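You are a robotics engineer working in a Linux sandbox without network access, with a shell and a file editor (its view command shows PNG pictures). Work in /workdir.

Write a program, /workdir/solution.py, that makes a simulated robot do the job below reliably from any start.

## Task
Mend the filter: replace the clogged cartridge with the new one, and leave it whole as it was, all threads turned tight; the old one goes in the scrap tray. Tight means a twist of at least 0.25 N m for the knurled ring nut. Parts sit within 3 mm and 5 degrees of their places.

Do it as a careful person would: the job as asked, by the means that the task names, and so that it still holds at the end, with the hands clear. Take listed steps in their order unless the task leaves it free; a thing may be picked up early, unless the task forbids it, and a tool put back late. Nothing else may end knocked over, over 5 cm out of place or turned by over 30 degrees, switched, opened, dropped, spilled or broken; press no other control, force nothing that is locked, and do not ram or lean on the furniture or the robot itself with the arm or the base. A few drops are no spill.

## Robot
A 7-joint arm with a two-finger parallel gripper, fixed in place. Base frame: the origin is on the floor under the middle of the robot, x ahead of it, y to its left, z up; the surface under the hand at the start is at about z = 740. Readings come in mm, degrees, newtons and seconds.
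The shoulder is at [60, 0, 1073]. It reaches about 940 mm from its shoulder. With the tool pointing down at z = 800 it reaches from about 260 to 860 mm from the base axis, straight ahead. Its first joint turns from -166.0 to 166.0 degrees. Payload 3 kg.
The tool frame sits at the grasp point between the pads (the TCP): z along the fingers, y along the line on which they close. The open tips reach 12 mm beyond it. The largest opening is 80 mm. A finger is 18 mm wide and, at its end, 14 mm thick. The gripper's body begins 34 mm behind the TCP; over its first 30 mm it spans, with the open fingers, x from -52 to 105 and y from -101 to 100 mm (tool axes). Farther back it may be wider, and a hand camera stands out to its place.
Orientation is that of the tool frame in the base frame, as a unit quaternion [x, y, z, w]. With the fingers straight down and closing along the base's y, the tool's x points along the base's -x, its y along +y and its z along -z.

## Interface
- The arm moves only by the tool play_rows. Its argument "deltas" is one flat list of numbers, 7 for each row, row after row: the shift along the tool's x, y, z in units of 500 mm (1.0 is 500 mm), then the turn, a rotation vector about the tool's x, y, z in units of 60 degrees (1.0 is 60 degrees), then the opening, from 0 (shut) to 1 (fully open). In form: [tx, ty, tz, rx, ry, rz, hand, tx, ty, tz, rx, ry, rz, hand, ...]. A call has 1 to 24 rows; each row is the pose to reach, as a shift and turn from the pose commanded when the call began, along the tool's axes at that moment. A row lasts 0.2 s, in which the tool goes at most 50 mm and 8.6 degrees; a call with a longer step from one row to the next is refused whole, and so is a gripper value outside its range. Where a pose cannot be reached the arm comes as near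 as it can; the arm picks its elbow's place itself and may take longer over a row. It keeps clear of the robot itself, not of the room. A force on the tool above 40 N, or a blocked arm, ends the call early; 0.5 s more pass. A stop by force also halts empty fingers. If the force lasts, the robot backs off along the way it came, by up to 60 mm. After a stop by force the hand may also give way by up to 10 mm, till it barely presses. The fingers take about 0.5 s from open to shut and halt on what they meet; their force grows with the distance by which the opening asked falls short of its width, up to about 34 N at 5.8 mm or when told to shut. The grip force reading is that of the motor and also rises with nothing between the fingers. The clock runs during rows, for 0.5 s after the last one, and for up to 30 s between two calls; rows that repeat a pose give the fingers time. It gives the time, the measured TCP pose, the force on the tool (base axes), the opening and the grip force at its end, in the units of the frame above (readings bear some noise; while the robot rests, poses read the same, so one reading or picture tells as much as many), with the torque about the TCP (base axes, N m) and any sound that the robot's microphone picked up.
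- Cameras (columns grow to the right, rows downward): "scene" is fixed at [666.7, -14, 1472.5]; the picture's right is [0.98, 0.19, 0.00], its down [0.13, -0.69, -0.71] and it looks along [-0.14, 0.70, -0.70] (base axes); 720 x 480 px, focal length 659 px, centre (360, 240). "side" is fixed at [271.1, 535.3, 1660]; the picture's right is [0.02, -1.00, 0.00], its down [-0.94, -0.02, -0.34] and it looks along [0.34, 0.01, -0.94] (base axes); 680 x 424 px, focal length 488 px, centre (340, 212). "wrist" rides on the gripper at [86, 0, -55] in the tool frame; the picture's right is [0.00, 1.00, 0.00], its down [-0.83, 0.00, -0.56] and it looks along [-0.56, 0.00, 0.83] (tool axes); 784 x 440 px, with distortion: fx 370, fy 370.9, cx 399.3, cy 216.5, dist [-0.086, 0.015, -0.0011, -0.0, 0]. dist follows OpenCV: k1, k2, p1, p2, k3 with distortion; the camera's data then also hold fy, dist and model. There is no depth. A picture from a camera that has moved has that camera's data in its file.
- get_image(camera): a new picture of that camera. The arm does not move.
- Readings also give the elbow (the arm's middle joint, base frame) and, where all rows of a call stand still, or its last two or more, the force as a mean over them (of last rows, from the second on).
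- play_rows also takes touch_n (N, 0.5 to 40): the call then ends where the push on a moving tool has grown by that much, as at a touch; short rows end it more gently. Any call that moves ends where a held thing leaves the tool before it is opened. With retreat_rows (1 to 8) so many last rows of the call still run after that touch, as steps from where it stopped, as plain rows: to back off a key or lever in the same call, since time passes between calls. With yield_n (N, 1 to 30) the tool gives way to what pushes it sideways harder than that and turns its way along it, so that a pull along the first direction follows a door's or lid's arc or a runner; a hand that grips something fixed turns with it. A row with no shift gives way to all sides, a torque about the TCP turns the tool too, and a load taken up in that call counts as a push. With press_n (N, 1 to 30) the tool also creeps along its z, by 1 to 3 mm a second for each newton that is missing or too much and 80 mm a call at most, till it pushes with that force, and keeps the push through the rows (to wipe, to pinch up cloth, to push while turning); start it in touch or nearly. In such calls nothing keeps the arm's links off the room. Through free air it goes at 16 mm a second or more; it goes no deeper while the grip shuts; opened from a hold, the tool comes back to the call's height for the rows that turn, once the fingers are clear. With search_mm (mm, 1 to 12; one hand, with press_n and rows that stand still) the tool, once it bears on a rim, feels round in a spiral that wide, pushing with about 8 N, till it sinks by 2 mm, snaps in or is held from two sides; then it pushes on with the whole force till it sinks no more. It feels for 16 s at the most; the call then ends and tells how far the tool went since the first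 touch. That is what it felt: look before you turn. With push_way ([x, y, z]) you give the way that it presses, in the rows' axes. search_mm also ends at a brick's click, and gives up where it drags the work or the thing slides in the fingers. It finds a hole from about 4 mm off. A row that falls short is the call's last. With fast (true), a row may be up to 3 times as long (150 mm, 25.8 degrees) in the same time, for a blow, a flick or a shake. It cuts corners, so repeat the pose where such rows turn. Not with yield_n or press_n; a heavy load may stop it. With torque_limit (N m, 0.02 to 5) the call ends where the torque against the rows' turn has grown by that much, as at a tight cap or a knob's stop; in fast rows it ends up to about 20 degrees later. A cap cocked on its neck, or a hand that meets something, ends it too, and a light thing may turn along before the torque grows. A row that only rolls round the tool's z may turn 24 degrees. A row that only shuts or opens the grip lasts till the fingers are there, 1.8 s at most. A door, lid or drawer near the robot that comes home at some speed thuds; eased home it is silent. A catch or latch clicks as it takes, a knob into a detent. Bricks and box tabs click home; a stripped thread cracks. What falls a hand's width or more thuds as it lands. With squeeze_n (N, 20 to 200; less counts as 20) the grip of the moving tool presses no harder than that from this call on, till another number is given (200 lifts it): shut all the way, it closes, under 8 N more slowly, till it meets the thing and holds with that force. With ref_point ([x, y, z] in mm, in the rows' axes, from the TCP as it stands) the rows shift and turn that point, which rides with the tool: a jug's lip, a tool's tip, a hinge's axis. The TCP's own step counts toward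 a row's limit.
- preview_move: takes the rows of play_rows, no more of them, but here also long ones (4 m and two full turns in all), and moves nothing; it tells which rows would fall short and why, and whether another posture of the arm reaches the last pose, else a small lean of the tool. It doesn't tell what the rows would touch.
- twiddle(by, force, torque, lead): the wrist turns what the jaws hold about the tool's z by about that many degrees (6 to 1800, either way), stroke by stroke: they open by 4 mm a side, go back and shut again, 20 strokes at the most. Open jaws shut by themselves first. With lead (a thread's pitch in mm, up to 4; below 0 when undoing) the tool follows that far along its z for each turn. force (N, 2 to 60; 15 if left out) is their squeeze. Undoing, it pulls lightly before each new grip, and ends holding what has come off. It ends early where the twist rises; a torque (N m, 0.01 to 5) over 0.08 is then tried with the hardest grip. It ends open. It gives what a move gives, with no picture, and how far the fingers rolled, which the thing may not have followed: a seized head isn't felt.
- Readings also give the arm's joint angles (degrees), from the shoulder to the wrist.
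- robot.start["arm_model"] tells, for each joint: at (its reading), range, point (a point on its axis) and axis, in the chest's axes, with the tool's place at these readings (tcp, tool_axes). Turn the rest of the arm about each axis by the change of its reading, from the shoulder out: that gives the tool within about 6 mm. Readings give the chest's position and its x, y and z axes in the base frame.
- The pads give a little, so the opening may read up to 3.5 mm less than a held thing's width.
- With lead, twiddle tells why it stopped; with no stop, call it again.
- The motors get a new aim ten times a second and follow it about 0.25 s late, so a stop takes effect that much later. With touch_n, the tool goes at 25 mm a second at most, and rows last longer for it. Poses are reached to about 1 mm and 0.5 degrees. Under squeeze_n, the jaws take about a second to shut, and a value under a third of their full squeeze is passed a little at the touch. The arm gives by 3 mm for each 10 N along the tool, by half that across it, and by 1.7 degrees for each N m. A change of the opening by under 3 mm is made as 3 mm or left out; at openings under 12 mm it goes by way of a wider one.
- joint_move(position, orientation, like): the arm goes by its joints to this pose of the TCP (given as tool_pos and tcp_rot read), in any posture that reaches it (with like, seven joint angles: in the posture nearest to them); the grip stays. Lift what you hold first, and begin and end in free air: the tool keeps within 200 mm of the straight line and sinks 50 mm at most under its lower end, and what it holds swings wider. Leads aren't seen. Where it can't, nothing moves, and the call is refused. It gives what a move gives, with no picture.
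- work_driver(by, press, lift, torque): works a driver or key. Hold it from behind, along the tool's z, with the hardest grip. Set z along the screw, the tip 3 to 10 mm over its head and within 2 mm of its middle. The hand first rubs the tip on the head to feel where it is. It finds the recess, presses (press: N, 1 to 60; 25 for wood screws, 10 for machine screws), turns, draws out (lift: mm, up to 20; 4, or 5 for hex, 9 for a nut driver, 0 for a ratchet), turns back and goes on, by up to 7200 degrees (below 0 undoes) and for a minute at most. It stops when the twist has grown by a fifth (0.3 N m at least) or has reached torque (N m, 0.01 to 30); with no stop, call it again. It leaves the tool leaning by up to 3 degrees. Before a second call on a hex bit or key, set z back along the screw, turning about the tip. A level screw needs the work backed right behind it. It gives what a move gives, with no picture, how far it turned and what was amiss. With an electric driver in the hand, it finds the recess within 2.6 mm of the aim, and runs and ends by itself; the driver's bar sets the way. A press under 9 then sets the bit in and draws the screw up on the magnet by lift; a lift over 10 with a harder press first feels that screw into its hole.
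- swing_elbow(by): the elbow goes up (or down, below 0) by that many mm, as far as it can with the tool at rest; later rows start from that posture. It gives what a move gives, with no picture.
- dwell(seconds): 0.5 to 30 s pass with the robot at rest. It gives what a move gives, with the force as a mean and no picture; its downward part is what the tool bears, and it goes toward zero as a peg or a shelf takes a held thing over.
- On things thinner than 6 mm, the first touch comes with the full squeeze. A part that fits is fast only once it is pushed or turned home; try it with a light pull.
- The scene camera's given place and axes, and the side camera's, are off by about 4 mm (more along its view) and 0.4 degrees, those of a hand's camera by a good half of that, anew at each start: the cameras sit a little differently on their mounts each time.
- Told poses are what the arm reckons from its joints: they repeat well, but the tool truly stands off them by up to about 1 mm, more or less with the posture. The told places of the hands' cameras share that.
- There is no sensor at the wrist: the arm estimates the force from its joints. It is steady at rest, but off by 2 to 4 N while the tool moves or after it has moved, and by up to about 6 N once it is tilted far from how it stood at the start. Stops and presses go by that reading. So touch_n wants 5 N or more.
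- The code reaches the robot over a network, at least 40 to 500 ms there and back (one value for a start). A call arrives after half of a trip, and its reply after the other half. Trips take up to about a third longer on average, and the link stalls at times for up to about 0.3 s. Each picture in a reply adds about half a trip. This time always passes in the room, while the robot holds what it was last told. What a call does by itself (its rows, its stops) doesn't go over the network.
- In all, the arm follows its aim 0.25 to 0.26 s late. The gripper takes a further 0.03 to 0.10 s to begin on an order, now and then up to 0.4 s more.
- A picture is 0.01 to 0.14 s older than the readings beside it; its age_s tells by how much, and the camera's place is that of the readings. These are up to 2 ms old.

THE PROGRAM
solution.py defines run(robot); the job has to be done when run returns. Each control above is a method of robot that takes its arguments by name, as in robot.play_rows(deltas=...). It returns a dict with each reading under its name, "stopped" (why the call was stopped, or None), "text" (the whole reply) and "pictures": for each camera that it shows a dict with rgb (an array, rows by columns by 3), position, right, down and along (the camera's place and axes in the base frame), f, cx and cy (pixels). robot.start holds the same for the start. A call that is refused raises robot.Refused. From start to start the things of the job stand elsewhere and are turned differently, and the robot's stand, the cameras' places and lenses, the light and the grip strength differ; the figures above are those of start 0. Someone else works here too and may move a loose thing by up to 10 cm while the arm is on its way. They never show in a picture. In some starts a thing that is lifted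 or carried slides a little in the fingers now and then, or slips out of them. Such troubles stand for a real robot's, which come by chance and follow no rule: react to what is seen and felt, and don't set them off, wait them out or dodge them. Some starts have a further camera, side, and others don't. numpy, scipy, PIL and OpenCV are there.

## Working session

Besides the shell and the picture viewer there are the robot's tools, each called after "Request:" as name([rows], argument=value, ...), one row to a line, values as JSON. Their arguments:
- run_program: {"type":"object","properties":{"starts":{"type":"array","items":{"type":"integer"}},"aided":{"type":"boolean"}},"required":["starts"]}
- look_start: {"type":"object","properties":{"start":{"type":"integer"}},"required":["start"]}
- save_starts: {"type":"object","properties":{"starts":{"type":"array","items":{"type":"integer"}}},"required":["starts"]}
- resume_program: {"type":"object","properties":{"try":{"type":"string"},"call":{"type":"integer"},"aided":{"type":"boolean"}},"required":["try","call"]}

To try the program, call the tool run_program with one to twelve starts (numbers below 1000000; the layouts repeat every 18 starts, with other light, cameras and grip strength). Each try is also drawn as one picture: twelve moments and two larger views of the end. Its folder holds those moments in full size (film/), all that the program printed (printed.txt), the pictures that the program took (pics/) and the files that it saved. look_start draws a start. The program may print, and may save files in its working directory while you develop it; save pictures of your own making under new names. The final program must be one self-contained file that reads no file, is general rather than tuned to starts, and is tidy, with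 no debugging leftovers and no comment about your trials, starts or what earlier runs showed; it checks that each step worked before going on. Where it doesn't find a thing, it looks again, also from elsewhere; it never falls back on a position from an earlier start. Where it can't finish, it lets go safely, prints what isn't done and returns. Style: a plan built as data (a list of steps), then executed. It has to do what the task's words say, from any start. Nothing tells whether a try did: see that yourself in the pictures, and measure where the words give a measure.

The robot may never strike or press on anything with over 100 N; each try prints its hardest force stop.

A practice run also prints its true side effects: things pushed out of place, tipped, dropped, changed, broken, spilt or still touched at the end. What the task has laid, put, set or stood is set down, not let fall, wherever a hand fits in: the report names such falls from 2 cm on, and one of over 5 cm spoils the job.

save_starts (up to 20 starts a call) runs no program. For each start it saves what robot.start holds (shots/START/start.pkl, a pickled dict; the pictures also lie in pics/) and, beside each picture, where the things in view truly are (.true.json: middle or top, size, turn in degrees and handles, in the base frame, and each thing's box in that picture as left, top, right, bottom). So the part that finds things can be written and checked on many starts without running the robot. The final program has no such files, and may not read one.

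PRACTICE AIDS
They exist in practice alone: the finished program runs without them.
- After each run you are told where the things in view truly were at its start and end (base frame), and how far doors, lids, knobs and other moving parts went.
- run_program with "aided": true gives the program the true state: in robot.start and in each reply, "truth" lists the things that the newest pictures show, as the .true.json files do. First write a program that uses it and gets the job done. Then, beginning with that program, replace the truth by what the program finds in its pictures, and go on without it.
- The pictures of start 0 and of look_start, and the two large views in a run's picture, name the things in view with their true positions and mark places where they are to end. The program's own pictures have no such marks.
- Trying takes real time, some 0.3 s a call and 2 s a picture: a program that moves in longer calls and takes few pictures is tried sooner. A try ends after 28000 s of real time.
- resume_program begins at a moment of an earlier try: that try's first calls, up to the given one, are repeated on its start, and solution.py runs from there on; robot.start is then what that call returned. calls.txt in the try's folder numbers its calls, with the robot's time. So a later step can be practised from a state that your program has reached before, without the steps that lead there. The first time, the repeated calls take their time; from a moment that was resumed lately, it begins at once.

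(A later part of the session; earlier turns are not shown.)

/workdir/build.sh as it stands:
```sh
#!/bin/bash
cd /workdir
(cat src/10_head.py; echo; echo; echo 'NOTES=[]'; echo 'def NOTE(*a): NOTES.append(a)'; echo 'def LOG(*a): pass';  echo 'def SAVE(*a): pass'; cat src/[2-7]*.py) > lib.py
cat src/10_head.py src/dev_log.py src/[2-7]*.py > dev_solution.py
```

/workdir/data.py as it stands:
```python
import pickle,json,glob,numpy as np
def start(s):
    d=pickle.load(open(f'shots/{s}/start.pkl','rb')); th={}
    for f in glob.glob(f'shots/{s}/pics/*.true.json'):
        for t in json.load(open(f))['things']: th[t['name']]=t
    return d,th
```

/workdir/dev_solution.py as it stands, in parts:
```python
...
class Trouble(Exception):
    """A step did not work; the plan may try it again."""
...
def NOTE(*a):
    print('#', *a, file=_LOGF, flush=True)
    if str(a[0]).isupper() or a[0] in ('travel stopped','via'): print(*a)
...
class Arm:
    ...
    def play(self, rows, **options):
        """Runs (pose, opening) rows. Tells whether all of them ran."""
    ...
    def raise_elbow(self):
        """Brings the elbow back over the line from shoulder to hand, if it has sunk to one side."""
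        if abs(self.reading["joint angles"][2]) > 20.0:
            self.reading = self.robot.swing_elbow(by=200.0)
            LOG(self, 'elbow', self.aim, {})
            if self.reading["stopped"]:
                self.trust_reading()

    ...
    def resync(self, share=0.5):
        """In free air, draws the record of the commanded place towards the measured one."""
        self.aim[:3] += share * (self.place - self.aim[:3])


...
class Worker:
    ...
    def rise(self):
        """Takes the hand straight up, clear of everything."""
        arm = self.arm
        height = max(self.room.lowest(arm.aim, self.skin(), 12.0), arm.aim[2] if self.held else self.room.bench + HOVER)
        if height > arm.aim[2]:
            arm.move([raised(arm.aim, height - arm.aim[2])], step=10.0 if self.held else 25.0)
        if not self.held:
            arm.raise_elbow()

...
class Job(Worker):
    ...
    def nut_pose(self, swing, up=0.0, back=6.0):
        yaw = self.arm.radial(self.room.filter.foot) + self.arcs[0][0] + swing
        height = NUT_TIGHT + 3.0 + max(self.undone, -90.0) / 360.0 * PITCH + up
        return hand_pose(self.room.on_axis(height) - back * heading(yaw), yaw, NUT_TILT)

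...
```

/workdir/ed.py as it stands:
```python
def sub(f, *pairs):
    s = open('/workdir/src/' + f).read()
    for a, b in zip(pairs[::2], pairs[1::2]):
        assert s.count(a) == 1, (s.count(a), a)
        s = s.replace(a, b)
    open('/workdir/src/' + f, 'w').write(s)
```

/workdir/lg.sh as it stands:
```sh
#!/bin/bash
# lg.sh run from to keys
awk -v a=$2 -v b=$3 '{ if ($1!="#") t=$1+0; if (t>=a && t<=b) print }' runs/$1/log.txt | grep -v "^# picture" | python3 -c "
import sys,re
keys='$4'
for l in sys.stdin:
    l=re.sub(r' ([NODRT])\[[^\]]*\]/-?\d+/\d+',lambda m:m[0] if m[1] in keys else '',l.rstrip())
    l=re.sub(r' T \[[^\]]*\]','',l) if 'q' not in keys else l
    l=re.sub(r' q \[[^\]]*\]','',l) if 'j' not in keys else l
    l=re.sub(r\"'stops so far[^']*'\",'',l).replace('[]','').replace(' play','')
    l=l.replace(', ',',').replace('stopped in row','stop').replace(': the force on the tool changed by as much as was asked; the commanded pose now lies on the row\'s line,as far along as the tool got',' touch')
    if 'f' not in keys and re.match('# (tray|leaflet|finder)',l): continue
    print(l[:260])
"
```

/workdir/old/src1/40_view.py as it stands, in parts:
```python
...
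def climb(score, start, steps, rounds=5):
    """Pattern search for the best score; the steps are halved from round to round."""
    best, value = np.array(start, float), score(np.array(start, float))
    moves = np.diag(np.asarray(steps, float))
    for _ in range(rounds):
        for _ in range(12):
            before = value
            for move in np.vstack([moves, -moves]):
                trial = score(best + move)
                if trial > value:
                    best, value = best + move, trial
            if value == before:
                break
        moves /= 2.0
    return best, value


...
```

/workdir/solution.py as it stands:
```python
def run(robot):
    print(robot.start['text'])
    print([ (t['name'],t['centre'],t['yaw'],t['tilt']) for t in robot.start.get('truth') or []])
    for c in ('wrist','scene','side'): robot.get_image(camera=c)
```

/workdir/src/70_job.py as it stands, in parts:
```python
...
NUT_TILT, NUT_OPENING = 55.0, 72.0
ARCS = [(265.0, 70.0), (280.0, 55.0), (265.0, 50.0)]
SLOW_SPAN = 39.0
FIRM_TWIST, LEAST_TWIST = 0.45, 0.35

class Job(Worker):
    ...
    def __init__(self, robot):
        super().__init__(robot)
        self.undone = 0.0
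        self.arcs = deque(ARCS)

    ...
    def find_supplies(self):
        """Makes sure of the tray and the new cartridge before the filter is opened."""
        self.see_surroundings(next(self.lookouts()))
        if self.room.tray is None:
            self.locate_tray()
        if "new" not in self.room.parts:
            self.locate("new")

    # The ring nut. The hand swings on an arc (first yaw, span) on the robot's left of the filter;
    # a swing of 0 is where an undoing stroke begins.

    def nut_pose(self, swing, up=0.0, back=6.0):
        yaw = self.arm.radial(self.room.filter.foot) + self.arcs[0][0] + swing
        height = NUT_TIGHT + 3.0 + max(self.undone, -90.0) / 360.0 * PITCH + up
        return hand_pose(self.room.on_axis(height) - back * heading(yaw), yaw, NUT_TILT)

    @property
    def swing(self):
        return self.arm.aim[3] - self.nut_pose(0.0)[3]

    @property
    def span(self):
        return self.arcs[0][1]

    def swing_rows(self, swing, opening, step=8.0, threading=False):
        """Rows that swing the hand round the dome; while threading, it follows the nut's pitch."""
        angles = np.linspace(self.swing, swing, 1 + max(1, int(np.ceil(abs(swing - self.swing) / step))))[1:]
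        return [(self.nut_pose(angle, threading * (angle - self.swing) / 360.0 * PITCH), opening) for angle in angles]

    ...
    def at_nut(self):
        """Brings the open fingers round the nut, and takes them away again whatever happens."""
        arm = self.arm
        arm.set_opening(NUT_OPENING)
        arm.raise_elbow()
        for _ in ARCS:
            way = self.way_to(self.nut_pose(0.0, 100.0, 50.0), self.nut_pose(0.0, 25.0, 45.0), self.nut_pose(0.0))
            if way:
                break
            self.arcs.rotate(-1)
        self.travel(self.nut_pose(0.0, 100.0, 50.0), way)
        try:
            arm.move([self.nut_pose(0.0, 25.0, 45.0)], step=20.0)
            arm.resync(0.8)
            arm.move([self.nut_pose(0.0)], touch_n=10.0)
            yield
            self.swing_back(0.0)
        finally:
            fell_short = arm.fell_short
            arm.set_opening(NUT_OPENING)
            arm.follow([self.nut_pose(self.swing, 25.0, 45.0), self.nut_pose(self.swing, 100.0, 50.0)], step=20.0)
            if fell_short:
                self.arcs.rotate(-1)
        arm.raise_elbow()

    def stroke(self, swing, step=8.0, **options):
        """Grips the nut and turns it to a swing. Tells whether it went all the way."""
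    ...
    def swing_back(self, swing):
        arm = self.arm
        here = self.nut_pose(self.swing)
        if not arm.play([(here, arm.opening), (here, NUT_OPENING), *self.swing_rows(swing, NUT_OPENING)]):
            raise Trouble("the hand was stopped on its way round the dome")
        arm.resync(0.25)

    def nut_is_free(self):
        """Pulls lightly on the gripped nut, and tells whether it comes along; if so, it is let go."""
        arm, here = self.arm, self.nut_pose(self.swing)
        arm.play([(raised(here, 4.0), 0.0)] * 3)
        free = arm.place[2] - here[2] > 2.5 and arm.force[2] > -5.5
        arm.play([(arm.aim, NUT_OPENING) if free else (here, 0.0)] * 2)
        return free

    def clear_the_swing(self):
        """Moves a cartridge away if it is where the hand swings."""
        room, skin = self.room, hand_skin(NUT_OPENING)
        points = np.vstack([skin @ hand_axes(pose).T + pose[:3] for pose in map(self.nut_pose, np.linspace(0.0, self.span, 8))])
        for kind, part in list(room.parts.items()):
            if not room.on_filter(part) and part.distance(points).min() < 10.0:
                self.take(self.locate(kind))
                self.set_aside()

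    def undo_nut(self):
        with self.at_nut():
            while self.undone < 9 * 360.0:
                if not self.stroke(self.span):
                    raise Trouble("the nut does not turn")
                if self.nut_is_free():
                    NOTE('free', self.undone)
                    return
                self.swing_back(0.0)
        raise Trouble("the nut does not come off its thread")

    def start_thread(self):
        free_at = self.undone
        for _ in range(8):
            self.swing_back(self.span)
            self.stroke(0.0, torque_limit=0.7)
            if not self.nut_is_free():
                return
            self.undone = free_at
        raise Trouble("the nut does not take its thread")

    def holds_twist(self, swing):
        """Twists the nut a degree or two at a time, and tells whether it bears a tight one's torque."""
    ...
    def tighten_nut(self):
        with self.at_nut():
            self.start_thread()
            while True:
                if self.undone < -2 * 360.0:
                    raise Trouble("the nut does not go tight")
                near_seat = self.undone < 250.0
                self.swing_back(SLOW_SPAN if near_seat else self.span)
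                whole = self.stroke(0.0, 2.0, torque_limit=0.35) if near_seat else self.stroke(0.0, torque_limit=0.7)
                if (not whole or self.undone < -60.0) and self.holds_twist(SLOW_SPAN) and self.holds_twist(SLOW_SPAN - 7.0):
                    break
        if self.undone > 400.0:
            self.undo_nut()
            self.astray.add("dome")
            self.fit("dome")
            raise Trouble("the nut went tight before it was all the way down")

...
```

```bash
cd /workdir; for r in 022_start1001 022_start1008 019_start109 019_start100 019_start103; do echo == $r; n=$(grep -n "step undo" runs/$r/log.txt | cut -d: -f1); sed -n "$((n+4)),$((n+38))p" runs/$r/log.txt | awk 'NR<3 || NR%4==2' > runs/tmp/log.txt; ./lg.sh tmp 0 9999 j; done; cat kin.py; python3 -c "
import data
d,_=data.start(0); print(d['arm_model'])"
```

```text
== 022_start1001
131.7 [662.0,386.8,796.6,297.3,55.0] d [0.1,0.6,0.6] F [-0.7,-3.7,0.4] w 71.8 g 0.0 q [55,66,-18,63,-35,74,-55] {'touch_n': 10.0}
135.4 [658.8,380.7,797.0,367.3,55.0] d [-0.2,-0.3,0.5] F [-0.2,-5.6,-0.6] w 59.2 g 38.3 q [62,53,-34,93,-127,9,-10] 
145.1 [658.8,380.7,797.4,367.3,55.0] d [-0.2,-0.0,0.8] F [-0.2,-2.2,2.0] w 59.6 g 40.2 q [64,54,-37,93,-129,7,-7] 
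154.9 [658.8,380.7,797.8,367.3,55.0] d [-0.1,-0.0,-0.1] F [0.1,-0.6,-1.4] w 59.6 g 39.4 q [67,56,-41,91,-132,5,-1] 
164.9 [658.8,380.7,798.2,367.3,55.0] d [-0.5,0.6,1.3] F [-3.5,-5.3,-0.2] w 59.2 g 39.0 q [88,94,-81,100,-52,-33,-38] 
174.4 [658.8,380.7,798.5,367.3,55.0] d [-0.2,0.3,1.0] F [-3.1,-5.2,-3.3] w 59.6 g 39.4 q [88,92,-79,101,-50,-32,-42] 
184.1 [658.8,380.7,798.9,367.3,55.0] d [-0.7,0.5,0.6] F [-3.3,-3.2,-2.1] w 58.5 g 38.7 q [88,92,-79,101,-52,-32,-41] 
193.9 [658.8,380.7,799.3,367.3,55.0] d [-0.5,0.4,1.1] F [-4.4,-4.8,-1.8] w 58.5 g 38.3 q [88,92,-79,101,-51,-32,-42] 
203.5 [658.8,380.7,799.7,367.3,55.0] d [0.0,0.3,1.4] F [1.6,-3.2,0.3] w 59.2 g 39.3 q [88,92,-79,101,-50,-32,-42] 
213.2 [658.8,380.7,800.1,367.3,55.0] d [0.4,0.5,0.9] F [0.5,-2.2,-1.8] w 59.2 g 39.2 q [88,92,-79,101,-51,-32,-42] 
== 022_start1008
83.8 [589.9,527.7,796.2,309.4,55.0] d [-0.1,1.1,-0.2] F [-4.3,-1.5,1.9] w 72.0 g 0.0 q [67,78,-25,43,-26,80,-62] {'touch_n': 10.0}
87.5 [588.1,521.1,796.6,379.4,55.0] d [-0.1,-0.2,-0.3] F [-4.3,0.6,3.4] w 59.4 g 25.4 q [82,67,-50,80,-125,-4,1] 
97.2 [588.1,521.1,797.0,379.4,55.0] d [-0.8,-0.3,-0.6] F [-4.7,-1.1,3.6] w 58.7 g 26.0 q [73,58,-36,86,-117,5,-18] 
106.1 [588.1,521.1,797.4,379.4,55.0] d [-0.1,-0.1,-0.3] F [-1.3,-1.1,0.5] w 59.4 g 25.1 q [75,59,-39,85,-118,3,-15] 
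115.6 [588.1,521.1,797.8,379.4,55.0] d [-0.7,-0.3,-0.1] F [-5.6,-0.7,3.3] w 59.4 g 26.0 q [78,62,-44,84,-118,0,-10] 
125.3 [588.1,521.1,798.1,379.4,55.0] d [-0.8,-0.6,0.4] F [-6.0,-1.2,0.7] w 59.1 g 24.5 q [94,93,-81,88,-62,-29,-28] 
134.7 [588.1,521.1,798.5,379.4,55.0] d [-0.7,-0.5,-0.3] F [0.0,0.5,0.0] w 58.8 g 25.4 q [80,65,-48,82,-122,-2,-3] 
144.1 [588.1,521.1,798.9,379.4,55.0] d [-0.2,-0.1,-0.0] F [-3.3,2.6,2.5] w 59.4 g 25.3 q [75,59,-39,85,-117,3,-16] 
153.1 [588.1,521.1,799.3,379.4,55.0] d [0.4,0.0,0.3] F [-3.9,3.9,1.3] w 59.4 g 25.8 q [78,62,-44,83,-120,0,-9] 
162.2 [588.1,521.1,799.7,379.4,55.0] d [-0.5,-0.3,0.9] F [-3.4,-3.9,2.6] w 59.4 g 24.5 q [95,94,-82,88,-62,-30,-27] 
== 019_start109
158.6 [647.8,-5.5,821.5,260.1,55.0] d [-0.3,-0.5,-0.2] F [0.7,1.0,2.4] w 72.0 g 0.0 q [29,43,-18,101,-39,68,-41] 
161.0 [641.1,-43.9,796.5,260.1,55.0] d [-0.3,0.2,0.1] F [1.5,2.5,2.5] w 72.0 g 0.1 q [27,45,-20,103,-42,62,-40] {'touch_n': 10.0}
169.6 [641.1,-43.9,796.9,260.1,55.0] d [-0.1,-0.1,0.1] F [0.6,1.1,2.1] w 71.6 g 0.1 q [29,46,-23,103,-39,61,-41] 
178.1 [641.1,-43.9,797.3,260.1,55.0] d [0.1,0.2,-0.1] F [1.8,1.4,1.4] w 71.6 g 0.2 q [32,46,-26,104,-37,60,-43] 
186.5 [641.1,-43.9,797.7,260.1,55.0] d [-0.4,-0.0,0.0] F [2.2,1.3,1.5] w 72.4 g 0.1 q [35,47,-29,104,-34,59,-44] 
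195.2 [641.1,-43.9,798.1,260.1,55.0] d [-0.3,0.1,0.3] F [2.2,1.1,0.8] w 72.0 g 0.1 q [38,49,-33,104,-30,58,-46] 
203.9 [641.1,-43.9,798.4,260.1,55.0] d [0.4,0.9,0.6] F [0.1,2.8,0.3] w 72.4 g 0.0 q [41,50,-36,105,-27,57,-48] 
213.1 [641.1,-43.9,798.8,260.1,55.0] d [0.1,-0.0,-0.0] F [1.0,0.3,0.9] w 71.6 g 0.0 q [41,50,-36,105,-27,57,-48] 
222.0 [641.1,-43.9,799.2,260.1,55.0] d [-0.3,-0.1,0.4] F [0.6,1.0,-0.7] w 71.6 g 0.0 q [41,50,-36,105,-27,57,-48] 
230.7 [641.1,-43.9,799.6,260.1,55.0] d [-1.8,-0.2,0.8] F [2.8,0.4,0.2] w 72.4 g 0.2 q [61,69,-58,106,5,53,-69] 
== 019_start100
70.8 [587.5,256.3,796.5,290.3,55.0] d [-0.2,-0.4,0.3] F [1.2,2.2,1.8] w 71.8 g 0.1 q [40,43,0,101,-54,70,-34] {'touch_n': 10.0}
74.4 [583.6,250.6,796.9,360.3,55.0] d [0.1,-0.1,0.3] F [5.1,6.5,-0.7] w 59.5 g 25.6 q [37,30,-8,125,-138,32,-14] 
83.5 [583.6,250.6,797.3,360.3,55.0] d [0.2,-0.1,-0.1] F [8.2,4.6,-3.0] w 59.3 g 25.7 q [39,31,-10,125,-138,32,-14] 
92.7 [583.6,250.6,797.7,360.3,55.0] d [0.9,-0.1,0.1] F [6.0,4.7,-1.6] w 59.3 g 25.8 q [40,31,-11,125,-139,31,-12] 
102.0 [583.6,250.6,798.1,360.3,55.0] d [0.6,-0.1,0.1] F [5.8,1.3,-1.6] w 58.8 g 25.3 q [42,31,-13,125,-139,30,-12] 
111.5 [583.6,250.6,798.4,360.3,55.0] d [-0.3,0.0,0.6] F [2.5,1.1,1.0] w 58.8 g 26.0 q [45,31,-16,125,-139,30,-10] 
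120.7 [583.6,250.6,798.8,360.3,55.0] d [-0.2,-0.2,0.4] F [2.7,1.0,-0.8] w 59.3 g 25.1 q [47,31,-18,124,-139,29,-10] 
129.8 [583.6,250.6,799.2,360.3,55.0] d [-0.3,-0.3,0.4] F [2.8,1.4,-2.7] w 59.3 g 25.3 q [50,32,-21,124,-139,28,-8] 
138.9 [583.6,250.6,799.6,360.3,55.0] d [0.4,0.2,-0.0] F [3.5,1.5,-0.9] w 59.5 g 25.7 q [52,33,-23,124,-139,27,-6] 
148.1 [583.6,250.6,800.0,360.3,55.0] d [-0.2,-0.1,0.3] F [2.4,-1.9,-1.4] w 59.8 g 25.8 q [55,33,-26,124,-139,26,-5] 
== 019_start103
74.2 [590.0,387.9,795.6,300.7,55.0] d [-0.5,0.2,0.0] F [2.1,0.6,1.3] w 72.4 g 0.1 q [52,53,-5,83,-49,73,-43] {'touch_n': 10.0}
77.8 [587.2,381.7,796.0,370.7,55.0] d [-0.5,-0.4,0.1] F [-1.3,-1.5,0.0] w 58.8 g 39.2 q [52,39,-15,110,-133,25,-17] 
87.5 [587.2,381.7,796.4,370.7,55.0] d [0.3,-0.3,-0.3] F [-1.5,0.6,-2.0] w 59.2 g 39.7 q [54,40,-17,110,-134,23,-15] 
96.8 [587.2,381.7,796.8,370.7,55.0] d [-0.5,-0.4,-0.4] F [-1.6,-0.2,1.9] w 59.5 g 39.5 q [58,40,-21,110,-134,22,-13] 
106.7 [587.2,381.7,797.2,370.7,55.0] d [-0.1,-0.5,0.1] F [-1.6,-2.1,0.1] w 59.4 g 39.5 q [61,41,-24,109,-134,20,-11] 
116.7 [587.2,381.7,797.5,370.7,55.0] d [-0.1,-0.2,0.3] F [-2.1,-1.9,0.3] w 59.5 g 39.8 q [64,42,-28,108,-135,18,-8] 
126.4 [587.2,381.7,797.9,370.7,55.0] d [-0.1,-0.5,0.2] F [1.4,0.8,-1.3] w 59.4 g 39.5 q [69,45,-33,107,-137,16,-3] 
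135.9 [587.2,381.7,798.3,370.7,55.0] d [0.0,-0.6,0.2] F [-0.1,3.3,1.3] w 59.1 g 39.0 q [72,46,-37,107,-137,14,0] 
145.6 [587.2,381.7,798.7,370.7,55.0] d [0.4,-0.4,0.4] F [-0.5,1.5,-0.4] w 59.1 g 39.9 q [74,48,-38,106,-139,13,3] 
155.1 [587.2,381.7,799.1,370.7,55.0] d [0.3,-0.4,-0.1] F [2.8,0.8,-0.8] w 59.1 g 39.0 q [75,49,-40,106,-140,12,6] 
import numpy as np, pickle
from scipy.spatial.transform import Rotation as Rot
from base import frame
def rodr(a,t):
    K=np.array([[0,-a[2],a[1]],[a[2],0,-a[0]],[-a[1],a[0],0]]); return np.eye(3)+np.sin(t)*K+(1-np.cos(t))*K@K
class Kin:
    def __init__(s,start):
        m=start['arm_model']; ch=np.array(start['chest position'])
        s.at=np.array(m['at']); s.rng=np.array(m['range']); s.pt=np.array(m['point'])+ch
        s.ax=np.array(m['axis']); s.ax/=np.linalg.norm(s.ax,axis=1)[:,None]
        s.tcp=np.array(m['tcp'])+ch; s.R=Rot.from_matrix(np.array(m['tool_axes']).T).as_matrix()
    def fk(s,q):
        R=np.eye(3); t=np.zeros(3); P=[];Ax=[]
        for i in range(7):
            P.append(R@s.pt[i]+t); Ax.append(R@s.ax[i])
            Q=rodr(s.ax[i],np.radians(q[i]-s.at[i]))
            t=t+R@(s.pt[i]-Q@s.pt[i]); R=R@Q
        return R@s.tcp+t,R@s.R,np.array(P),np.array(Ax)
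    def ik(s,p,R,q,it=60,center=0.0):
        q=np.array(q,float); mid=s.rng.mean(1); half=(s.rng[:,1]-s.rng[:,0])/2
        for k in range(it):
            p0,R0,P,A=s.fk(q)
            e=np.r_[(p-p0)/300,Rot.from_matrix(R@R0.T).as_rotvec()]
            if np.abs(e).max()<1e-4 and (center==0 or k>it//2): break
            J=np.vstack([np.cross(A,p0-P).T/300,A.T])
            Ji=J.T@np.linalg.inv(J@J.T+1e-4*np.eye(6))
            dq=Ji@e
            if center and k<it-10:
                u=(q-mid)/half; g=-u**7
                dq+=(np.eye(7)-Ji@J)@g*center
            dq*=min(1,0.3/np.abs(dq).max())
            q=np.clip(q+np.degrees(dq),s.rng[:,0],s.rng[:,1])
        return q,np.abs(e).max()
    def margin(s,q): return np.minimum(q-s.rng[:,0],s.rng[:,1]-q).min()
{'at': [50.5, -1.13, 0.05, 128.43, -0.01, 52.7, 50.57], 'range': [[-164.0, 164.0], [-99.0, 99.0], [-164.0, 164.0], [6.0, 174.0], [-164.0, 164.0], [-33.0, 179.0], [-209.0, 119.0]], 'point': [[60.0, 0.0, 0.0], [60.0, 0.0, 0.0], [56.0, -4.8, 315.9], [108.4, 58.9, 317.6], [334.3, 333.3, 150.5], [334.3, 333.3, 150.5], [390.2, 401.3, 43.5]], 'axis': [[0.0, 0.0, 1.0], [-0.7716, 0.6361, 0.0], [-0.0126, -0.0153, 0.9998], [-0.7722, 0.6354, 0.0], [0.5055, 0.6143, -0.6059], [-0.7722, 0.6354, -0.0001], [0.0001, -0.0001, -1.0]], 'slides': [False, False, False, False, False, False, False], 'tcp': [390.2, 401.3, -56.5], 'tool_axes': [[-1.0, 0.0003, -0.0001], [0.0003, 1.0, -0.0001], [0.0001, -0.0001, -1.0]]}
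```

```bash
cd /workdir; for r in 100 101 102 103 105 107 108 109 110; do echo -n "$r: "; n=$(grep -n "TWIST" runs/019_start$r/log.txt | tail -2 | head -1 | cut -d: -f1); sed -n "$((n-30)),$((n))p" runs/019_start$r/log.txt | grep -B1 "torque_limit" | grep -oE "q \[[^]]*\]" | tail -4 | tr '\n' ' '; echo; done
```

```text
100: q [69, 40, -36, 121, -80, 30, -31] q [60, 46, -24, 103, -38, 61, -42] q [69, 40, -36, 121, -79, 29, -32] q [68, 40, -34, 120, -73, 33, -35] 
101: q [72, 58, -40, 97, -51, 25, -57] q [62, 69, -29, 63, -24, 72, -59] q [73, 58, -40, 97, -51, 25, -57] q [66, 63, -31, 78, -31, 57, -60] 
102: q [78, 51, -31, 99, -65, 31, -49] q [74, 54, -24, 90, -48, 50, -53] 
103: q [94, 63, -55, 113, -33, 13, -64] q [81, 65, -43, 86, -13, 60, -60] q [93, 62, -55, 112, -34, 13, -62] q [81, 64, -43, 86, -13, 60, -61] 
105: q [73, 57, -29, 88, -58, 32, -58] q [65, 77, -20, 44, -31, 81, -61] q [73, 57, -28, 88, -59, 33, -57] q [69, 64, -21, 69, -41, 60, -60] 
107: q [87, 62, -54, 110, -34, 14, -63] q [76, 66, -43, 83, -12, 62, -61] q [87, 62, -53, 110, -35, 15, -62] q [79, 62, -44, 93, -19, 48, -62] 
108: q [71, 56, -26, 87, -61, 34, -57] q [64, 77, -18, 43, -33, 82, -61] q [71, 56, -25, 87, -62, 34, -56] q [71, 56, -24, 86, -60, 36, -57] 
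109: q [134, -44, -131, 128, -125, 66, -40] q [144, -54, -129, 110, -95, 91, -30] q [134, -44, -131, 128, -126, 66, -39] q [138, -48, -129, 122, -112, 78, -36] 
110: q [41, 50, -50, 120, -64, 19, -39] q [28, 52, -34, 100, -28, 58, -49] q [41, 50, -50, 120, -64, 19, -40] q [34, 48, -39, 113, -43, 40, -48] 
```

```bash
cd /workdir; python3 - <<'E'
from ed import sub
sub('70_job.py',
'''ARCS = [(265.0, 70.0), (280.0, 55.0), (265.0, 50.0)]
SLOW_SPAN = 39.0
''','''ARC_STARTS, SPAN = (265.0, 280.0, 250.0), 42.0
''',
'self.arcs = deque(ARCS)','self.arcs = deque(ARC_STARTS)',
'''    # The ring nut. The hand swings on an arc (first yaw, span) on the robot's left of the filter;
    # a swing of 0 is where an undoing stroke begins.
''','''    # The ring nut. The hand swings on an arc on the robot's left of the filter, short enough to keep
    # the wrist bent. A swing of 0 is where an undoing stroke begins.
''',
'self.arcs[0][0] + swing','self.arcs[0] + swing',
'''    @property
    def span(self):
        return self.arcs[0][1]

''','',
'for _ in ARCS:','for _ in ARC_STARTS:',
'''        arm.resync(0.25)
''','''        arm.resync(0.25)
        if arm.wrist_nearly_straight:
            arm.raise_elbow()
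''',
'np.linspace(0.0, self.span, 8)','np.linspace(0.0, SPAN, 6)',
'''                if not self.stroke(self.span):
                    raise Trouble("the nut does not turn")
                if self.nut_is_free():
                    NOTE('free', self.undone)
                    return
                self.swing_back(0.0)
''','''                if not self.stroke(SPAN):
                    raise Trouble("the nut does not turn")
                if self.nut_is_free():
                    NOTE('free', self.undone)
                    return
                self.swing_back(0.0)
''',
'''        for _ in range(8):
            self.swing_back(self.span)''','''        for _ in range(12):
            self.swing_back(SPAN)''',
'self.swing_back(SLOW_SPAN if near_seat else self.span)','self.swing_back(SPAN)',
'self.holds_twist(SLOW_SPAN) and self.holds_twist(SLOW_SPAN - 7.0)','self.holds_twist(SPAN - 3.0) and self.holds_twist(SPAN - 10.0)')
s=open('src/70_job.py').read(); print([l for l in s.split('\n') if 'span' in l.lower()])
E
```

```text
['ARC_STARTS, SPAN = (265.0, 280.0, 250.0), 42.0', '        points = np.vstack([skin @ hand_axes(pose).T + pose[:3] for pose in map(self.nut_pose, np.linspace(0.0, SPAN, 6))])', '                if not self.stroke(SPAN):', '            self.swing_back(SPAN)', '                self.swing_back(SPAN)', '                if (not whole or self.undone < -60.0) and self.holds_twist(SPAN - 3.0) and self.holds_twist(SPAN - 10.0):']
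```

```bash
cd /workdir; python3 - <<'E'
from ed import sub
sub('70_job.py',
'''        arm = self.arm
        here = self.nut_pose(self.swing)
        if not arm.play([(here, arm.opening)''','''        """Swings the open fingers round the nut, and raises the elbow before the wrist can go straight."""
        arm = self.arm
        here, bend = self.nut_pose(self.swing), arm.wrist_bend
        if not arm.play([(here, arm.opening)''',
'if arm.wrist_nearly_straight:','if min(bend, arm.wrist_bend) < 24.0:')
sub('20_arm.py','''    @property
    def fell_short(self):''','''    @property
    def wrist_bend(self):
        return self.reading["joint angles"][5]

    @property
    def fell_short(self):''')
E
./build.sh && cp dev_solution.py solution.py
```

```text
(no output)
```

Request:
run_program(starts=[1001,1003,1008,1009,1010,1007], aided=true)

```text
start 1001: the program ran to its end; ended at 1180 s after 589 calls; force stops 0; side effects: none; picture: runs/025_start1001/film.png
truly, at the start (base frame, mm): new cartridge middle [602.0, 274.0, 767.0], turned 145.0 degrees; filter dome middle [665.0, 382.0, 827.0], turned -45.0 degrees; knurled ring nut middle [665.0, 382.0, 793.0], turned -45.0 degrees; clogged cartridge middle [665.0, 382.0, 817.0], turned -45.0 degrees; oilf scrap top [515.0, 508.0, 744.0], turned -4.0 degrees; scrap tray middle [515.0, 508.0, 754.0], turned -4.0 degrees
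truly, at the end (base frame, mm): new cartridge middle [665.0, 382.0, 817.0], turned -102.0 degrees; filter dome middle [665.0, 382.0, 827.0], turned -36.0 degrees; knurled ring nut middle [665.0, 382.0, 793.0], turned -2.0 degrees; clogged cartridge middle [515.0, 508.0, 771.0], turned -15.0 degrees; oilf scrap top [515.0, 508.0, 744.0], turned -4.0 degrees; scrap tray middle [515.0, 508.0, 754.0], turned -4.0 degrees
Trouble while trying to fit the new cartridge: stopped in row 8: the held thing left the tool; the commanded pose is now the measured one
TWIST [0.35, 0.27, 0.31] [-0.03 -0.02  0.06  0.03  0.14  0.25  0.12  0.2   0.09 -0.04 -0.16  0.04] 103
TWIST [0.32, 0.24, 0.28] [0.58 0.39 0.77 0.76] 26
TWIST [0.44, 0.31, 0.37] [0.66 0.6 ] 24

start 1003: the program ran to its end; ended at 1121 s after 528 calls; force stops 0; side effects: none; picture: runs/025_start1003/film.png
truly, at the start (base frame, mm): new cartridge middle [603.0, 164.0, 767.0], turned -18.0 degrees; filter dome middle [594.0, 382.0, 827.0], turned -45.0 degrees; knurled ring nut middle [594.0, 382.0, 793.0], turned -45.0 degrees; clogged cartridge middle [594.0, 382.0, 817.0], turned -45.0 degrees; oilf scrap top [476.0, 562.0, 744.0], turned -9.0 degrees; scrap tray middle [476.0, 562.0, 754.0], turned -9.0 degrees
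truly, at the end (base frame, mm): new cartridge middle [595.0, 382.0, 817.0], turned -17.0 degrees; filter dome middle [595.0, 382.0, 827.0], turned -46.0 degrees; knurled ring nut middle [594.0, 382.0, 793.0], turned 155.0 degrees; clogged cartridge middle [478.0, 563.0, 771.0], turned -26.0 degrees; oilf scrap top [476.0, 562.0, 744.0], turned -9.0 degrees; scrap tray middle [476.0, 562.0, 754.0], turned -9.0 degrees
TWIST [0.19, 0.21, 0.23] [0.48 0.12 0.12 0.27 0.43 0.58 0.58] 184
TWIST [0.19, 0.1, 0.03] [0.6  0.71] 182

start 1008: the program ran to its end; ended at 1047 s after 556 calls; force stops 0; side effects: none; picture: runs/025_start1008/film.png
truly, at the start (base frame, mm): new cartridge middle [760.0, 477.0, 767.0], turned 65.0 degrees; filter dome middle [594.0, 523.0, 827.0], turned -45.0 degrees; knurled ring nut middle [594.0, 523.0, 793.0], turned -45.0 degrees; clogged cartridge middle [594.0, 523.0, 817.0], turned -45.0 degrees; oilf scrap top [424.0, 633.0, 744.0], turned -73.0 degrees
truly, at the end (base frame, mm): new cartridge middle [594.0, 523.0, 817.0], turned 59.0 degrees; filter dome middle [594.0, 523.0, 827.0], turned -45.0 degrees; knurled ring nut middle [594.0, 523.0, 793.0], turned -45.0 degrees; clogged cartridge middle [425.0, 634.0, 771.0], turned -44.0 degrees; oilf scrap top [424.0, 633.0, 744.0], turned -73.0 degrees; scrap tray middle [424.0, 633.0, 754.0], turned -73.0 degrees
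TWIST [0.07, 0.14, 0.42] [0.47 0.56] -20
TWIST [0.3, 0.3, 0.29] [0.29 0.3  0.29 0.53 0.59] -27

start 1009: the program ran to its end; ended at 1017 s after 589 calls; force stops 0; side effects: none; picture: runs/025_start1009/film.png
truly, at the start (base frame, mm): new cartridge middle [539.0, -56.0, 767.0], turned 127.0 degrees; filter dome middle [640.0, -50.0, 827.0], turned -90.0 degrees; knurled ring nut middle [640.0, -50.0, 793.0], turned -90.0 degrees; clogged cartridge middle [640.0, -50.0, 817.0], turned -90.0 degrees; oilf scrap top [671.0, 145.0, 744.0], turned -66.0 degrees; scrap tray middle [671.0, 145.0, 754.0], turned -66.0 degrees
truly, at the end (base frame, mm): new cartridge middle [641.0, -50.0, 817.0], turned 129.0 degrees; filter dome middle [640.0, -50.0, 827.0], turned -93.0 degrees; knurled ring nut middle [640.0, -50.0, 793.0], turned -55.0 degrees; clogged cartridge middle [673.0, 143.0, 771.0], turned -87.0 degrees; oilf scrap top [671.0, 145.0, 744.0], turned -66.0 degrees; scrap tray middle [671.0, 145.0, 754.0], turned -66.0 degrees
Trouble while trying to make room for the hand beside the filter: the new cartridge slipped out of the fingers
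Trouble while trying to fit the new cartridge: the new cartridge is no longer where it was
TWIST [0.13, 0.14, 0.15] [ 0.08  0.04  0.11  0.18  0.04 -0.03 -0.04 -0.01  0.04  0.1   0.09  0.06] 180
TWIST [0.15, 0.09, 0.09] [0.52 0.83] 31
TWIST [0.09, 0.04, 0.06] [0.66 0.59] 28

start 1010: the program ran to its end; ended at 1036 s after 557 calls; force stops 0; side effects: none; picture: runs/025_start1010/film.png
truly, at the start (base frame, mm): new cartridge middle [775.0, -322.0, 767.0], turned 144.0 degrees; filter dome middle [640.0, -150.0, 827.0], turned -90.0 degrees; knurled ring nut middle [640.0, -150.0, 793.0], turned -90.0 degrees; clogged cartridge middle [640.0, -150.0, 817.0], turned -90.0 degrees; oilf scrap top [579.0, 111.0, 744.0], turned -63.0 degrees
truly, at the end (base frame, mm): new cartridge middle [641.0, -150.0, 817.0], turned 150.0 degrees; filter dome middle [640.0, -150.0, 827.0], turned -93.0 degrees; knurled ring nut middle [640.0, -150.0, 793.0], turned -73.0 degrees; clogged cartridge middle [582.0, 112.0, 771.0], turned -81.0 degrees; oilf scrap top [579.0, 111.0, 744.0], turned -63.0 degrees; scrap tray middle [579.0, 111.0, 754.0], turned -63.0 degrees
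TWIST [-0.39, -0.36, -0.41] [ 0.05 -0.06  0.09  0.1   0.02  0.07  0.05  0.13  0.16  0.1   0.11  0.08] 74
TWIST [-0.25, -0.42, -0.4] [ 0.1  -0.   -0.    0.13  0.12  0.17  0.18  0.35  0.57  0.65] 30
TWIST [-0.28, -0.34, -0.28] [0.73 0.79] 28

start 1007: the program ran to its end; ended at 1056 s after 527 calls; force stops 0; side effects: none; picture: runs/025_start1007/film.png
truly, at the start (base frame, mm): new cartridge middle [742.0, 271.0, 767.0], turned -105.0 degrees; filter dome middle [629.0, 346.0, 827.0], turned -45.0 degrees; knurled ring nut middle [629.0, 346.0, 793.0], turned -45.0 degrees; clogged cartridge middle [629.0, 346.0, 817.0], turned -45.0 degrees; oilf scrap top [410.0, 462.0, 744.0], turned -55.0 degrees; scrap tray middle [410.0, 462.0, 754.0], turned -55.0 degrees
truly, at the end (base frame, mm): new cartridge middle [630.0, 347.0, 817.0], turned -108.0 degrees; filter dome middle [630.0, 347.0, 827.0], turned -47.0 degrees; knurled ring nut middle [629.0, 346.0, 793.0], turned -14.0 degrees; clogged cartridge middle [411.0, 464.0, 771.0], turned -40.0 degrees; oilf scrap top [410.0, 462.0, 744.0], turned -55.0 degrees; scrap tray middle [410.0, 462.0, 754.0], turned -55.0 degrees
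Trouble while trying to fit the new cartridge: the fingers did not get hold of the new cartridge
TWIST [0.08, 0.07, -0.01] [0.7  0.75] 24
TWIST [0.0, -0.02, 0.04] [0.7  0.64] 21
```

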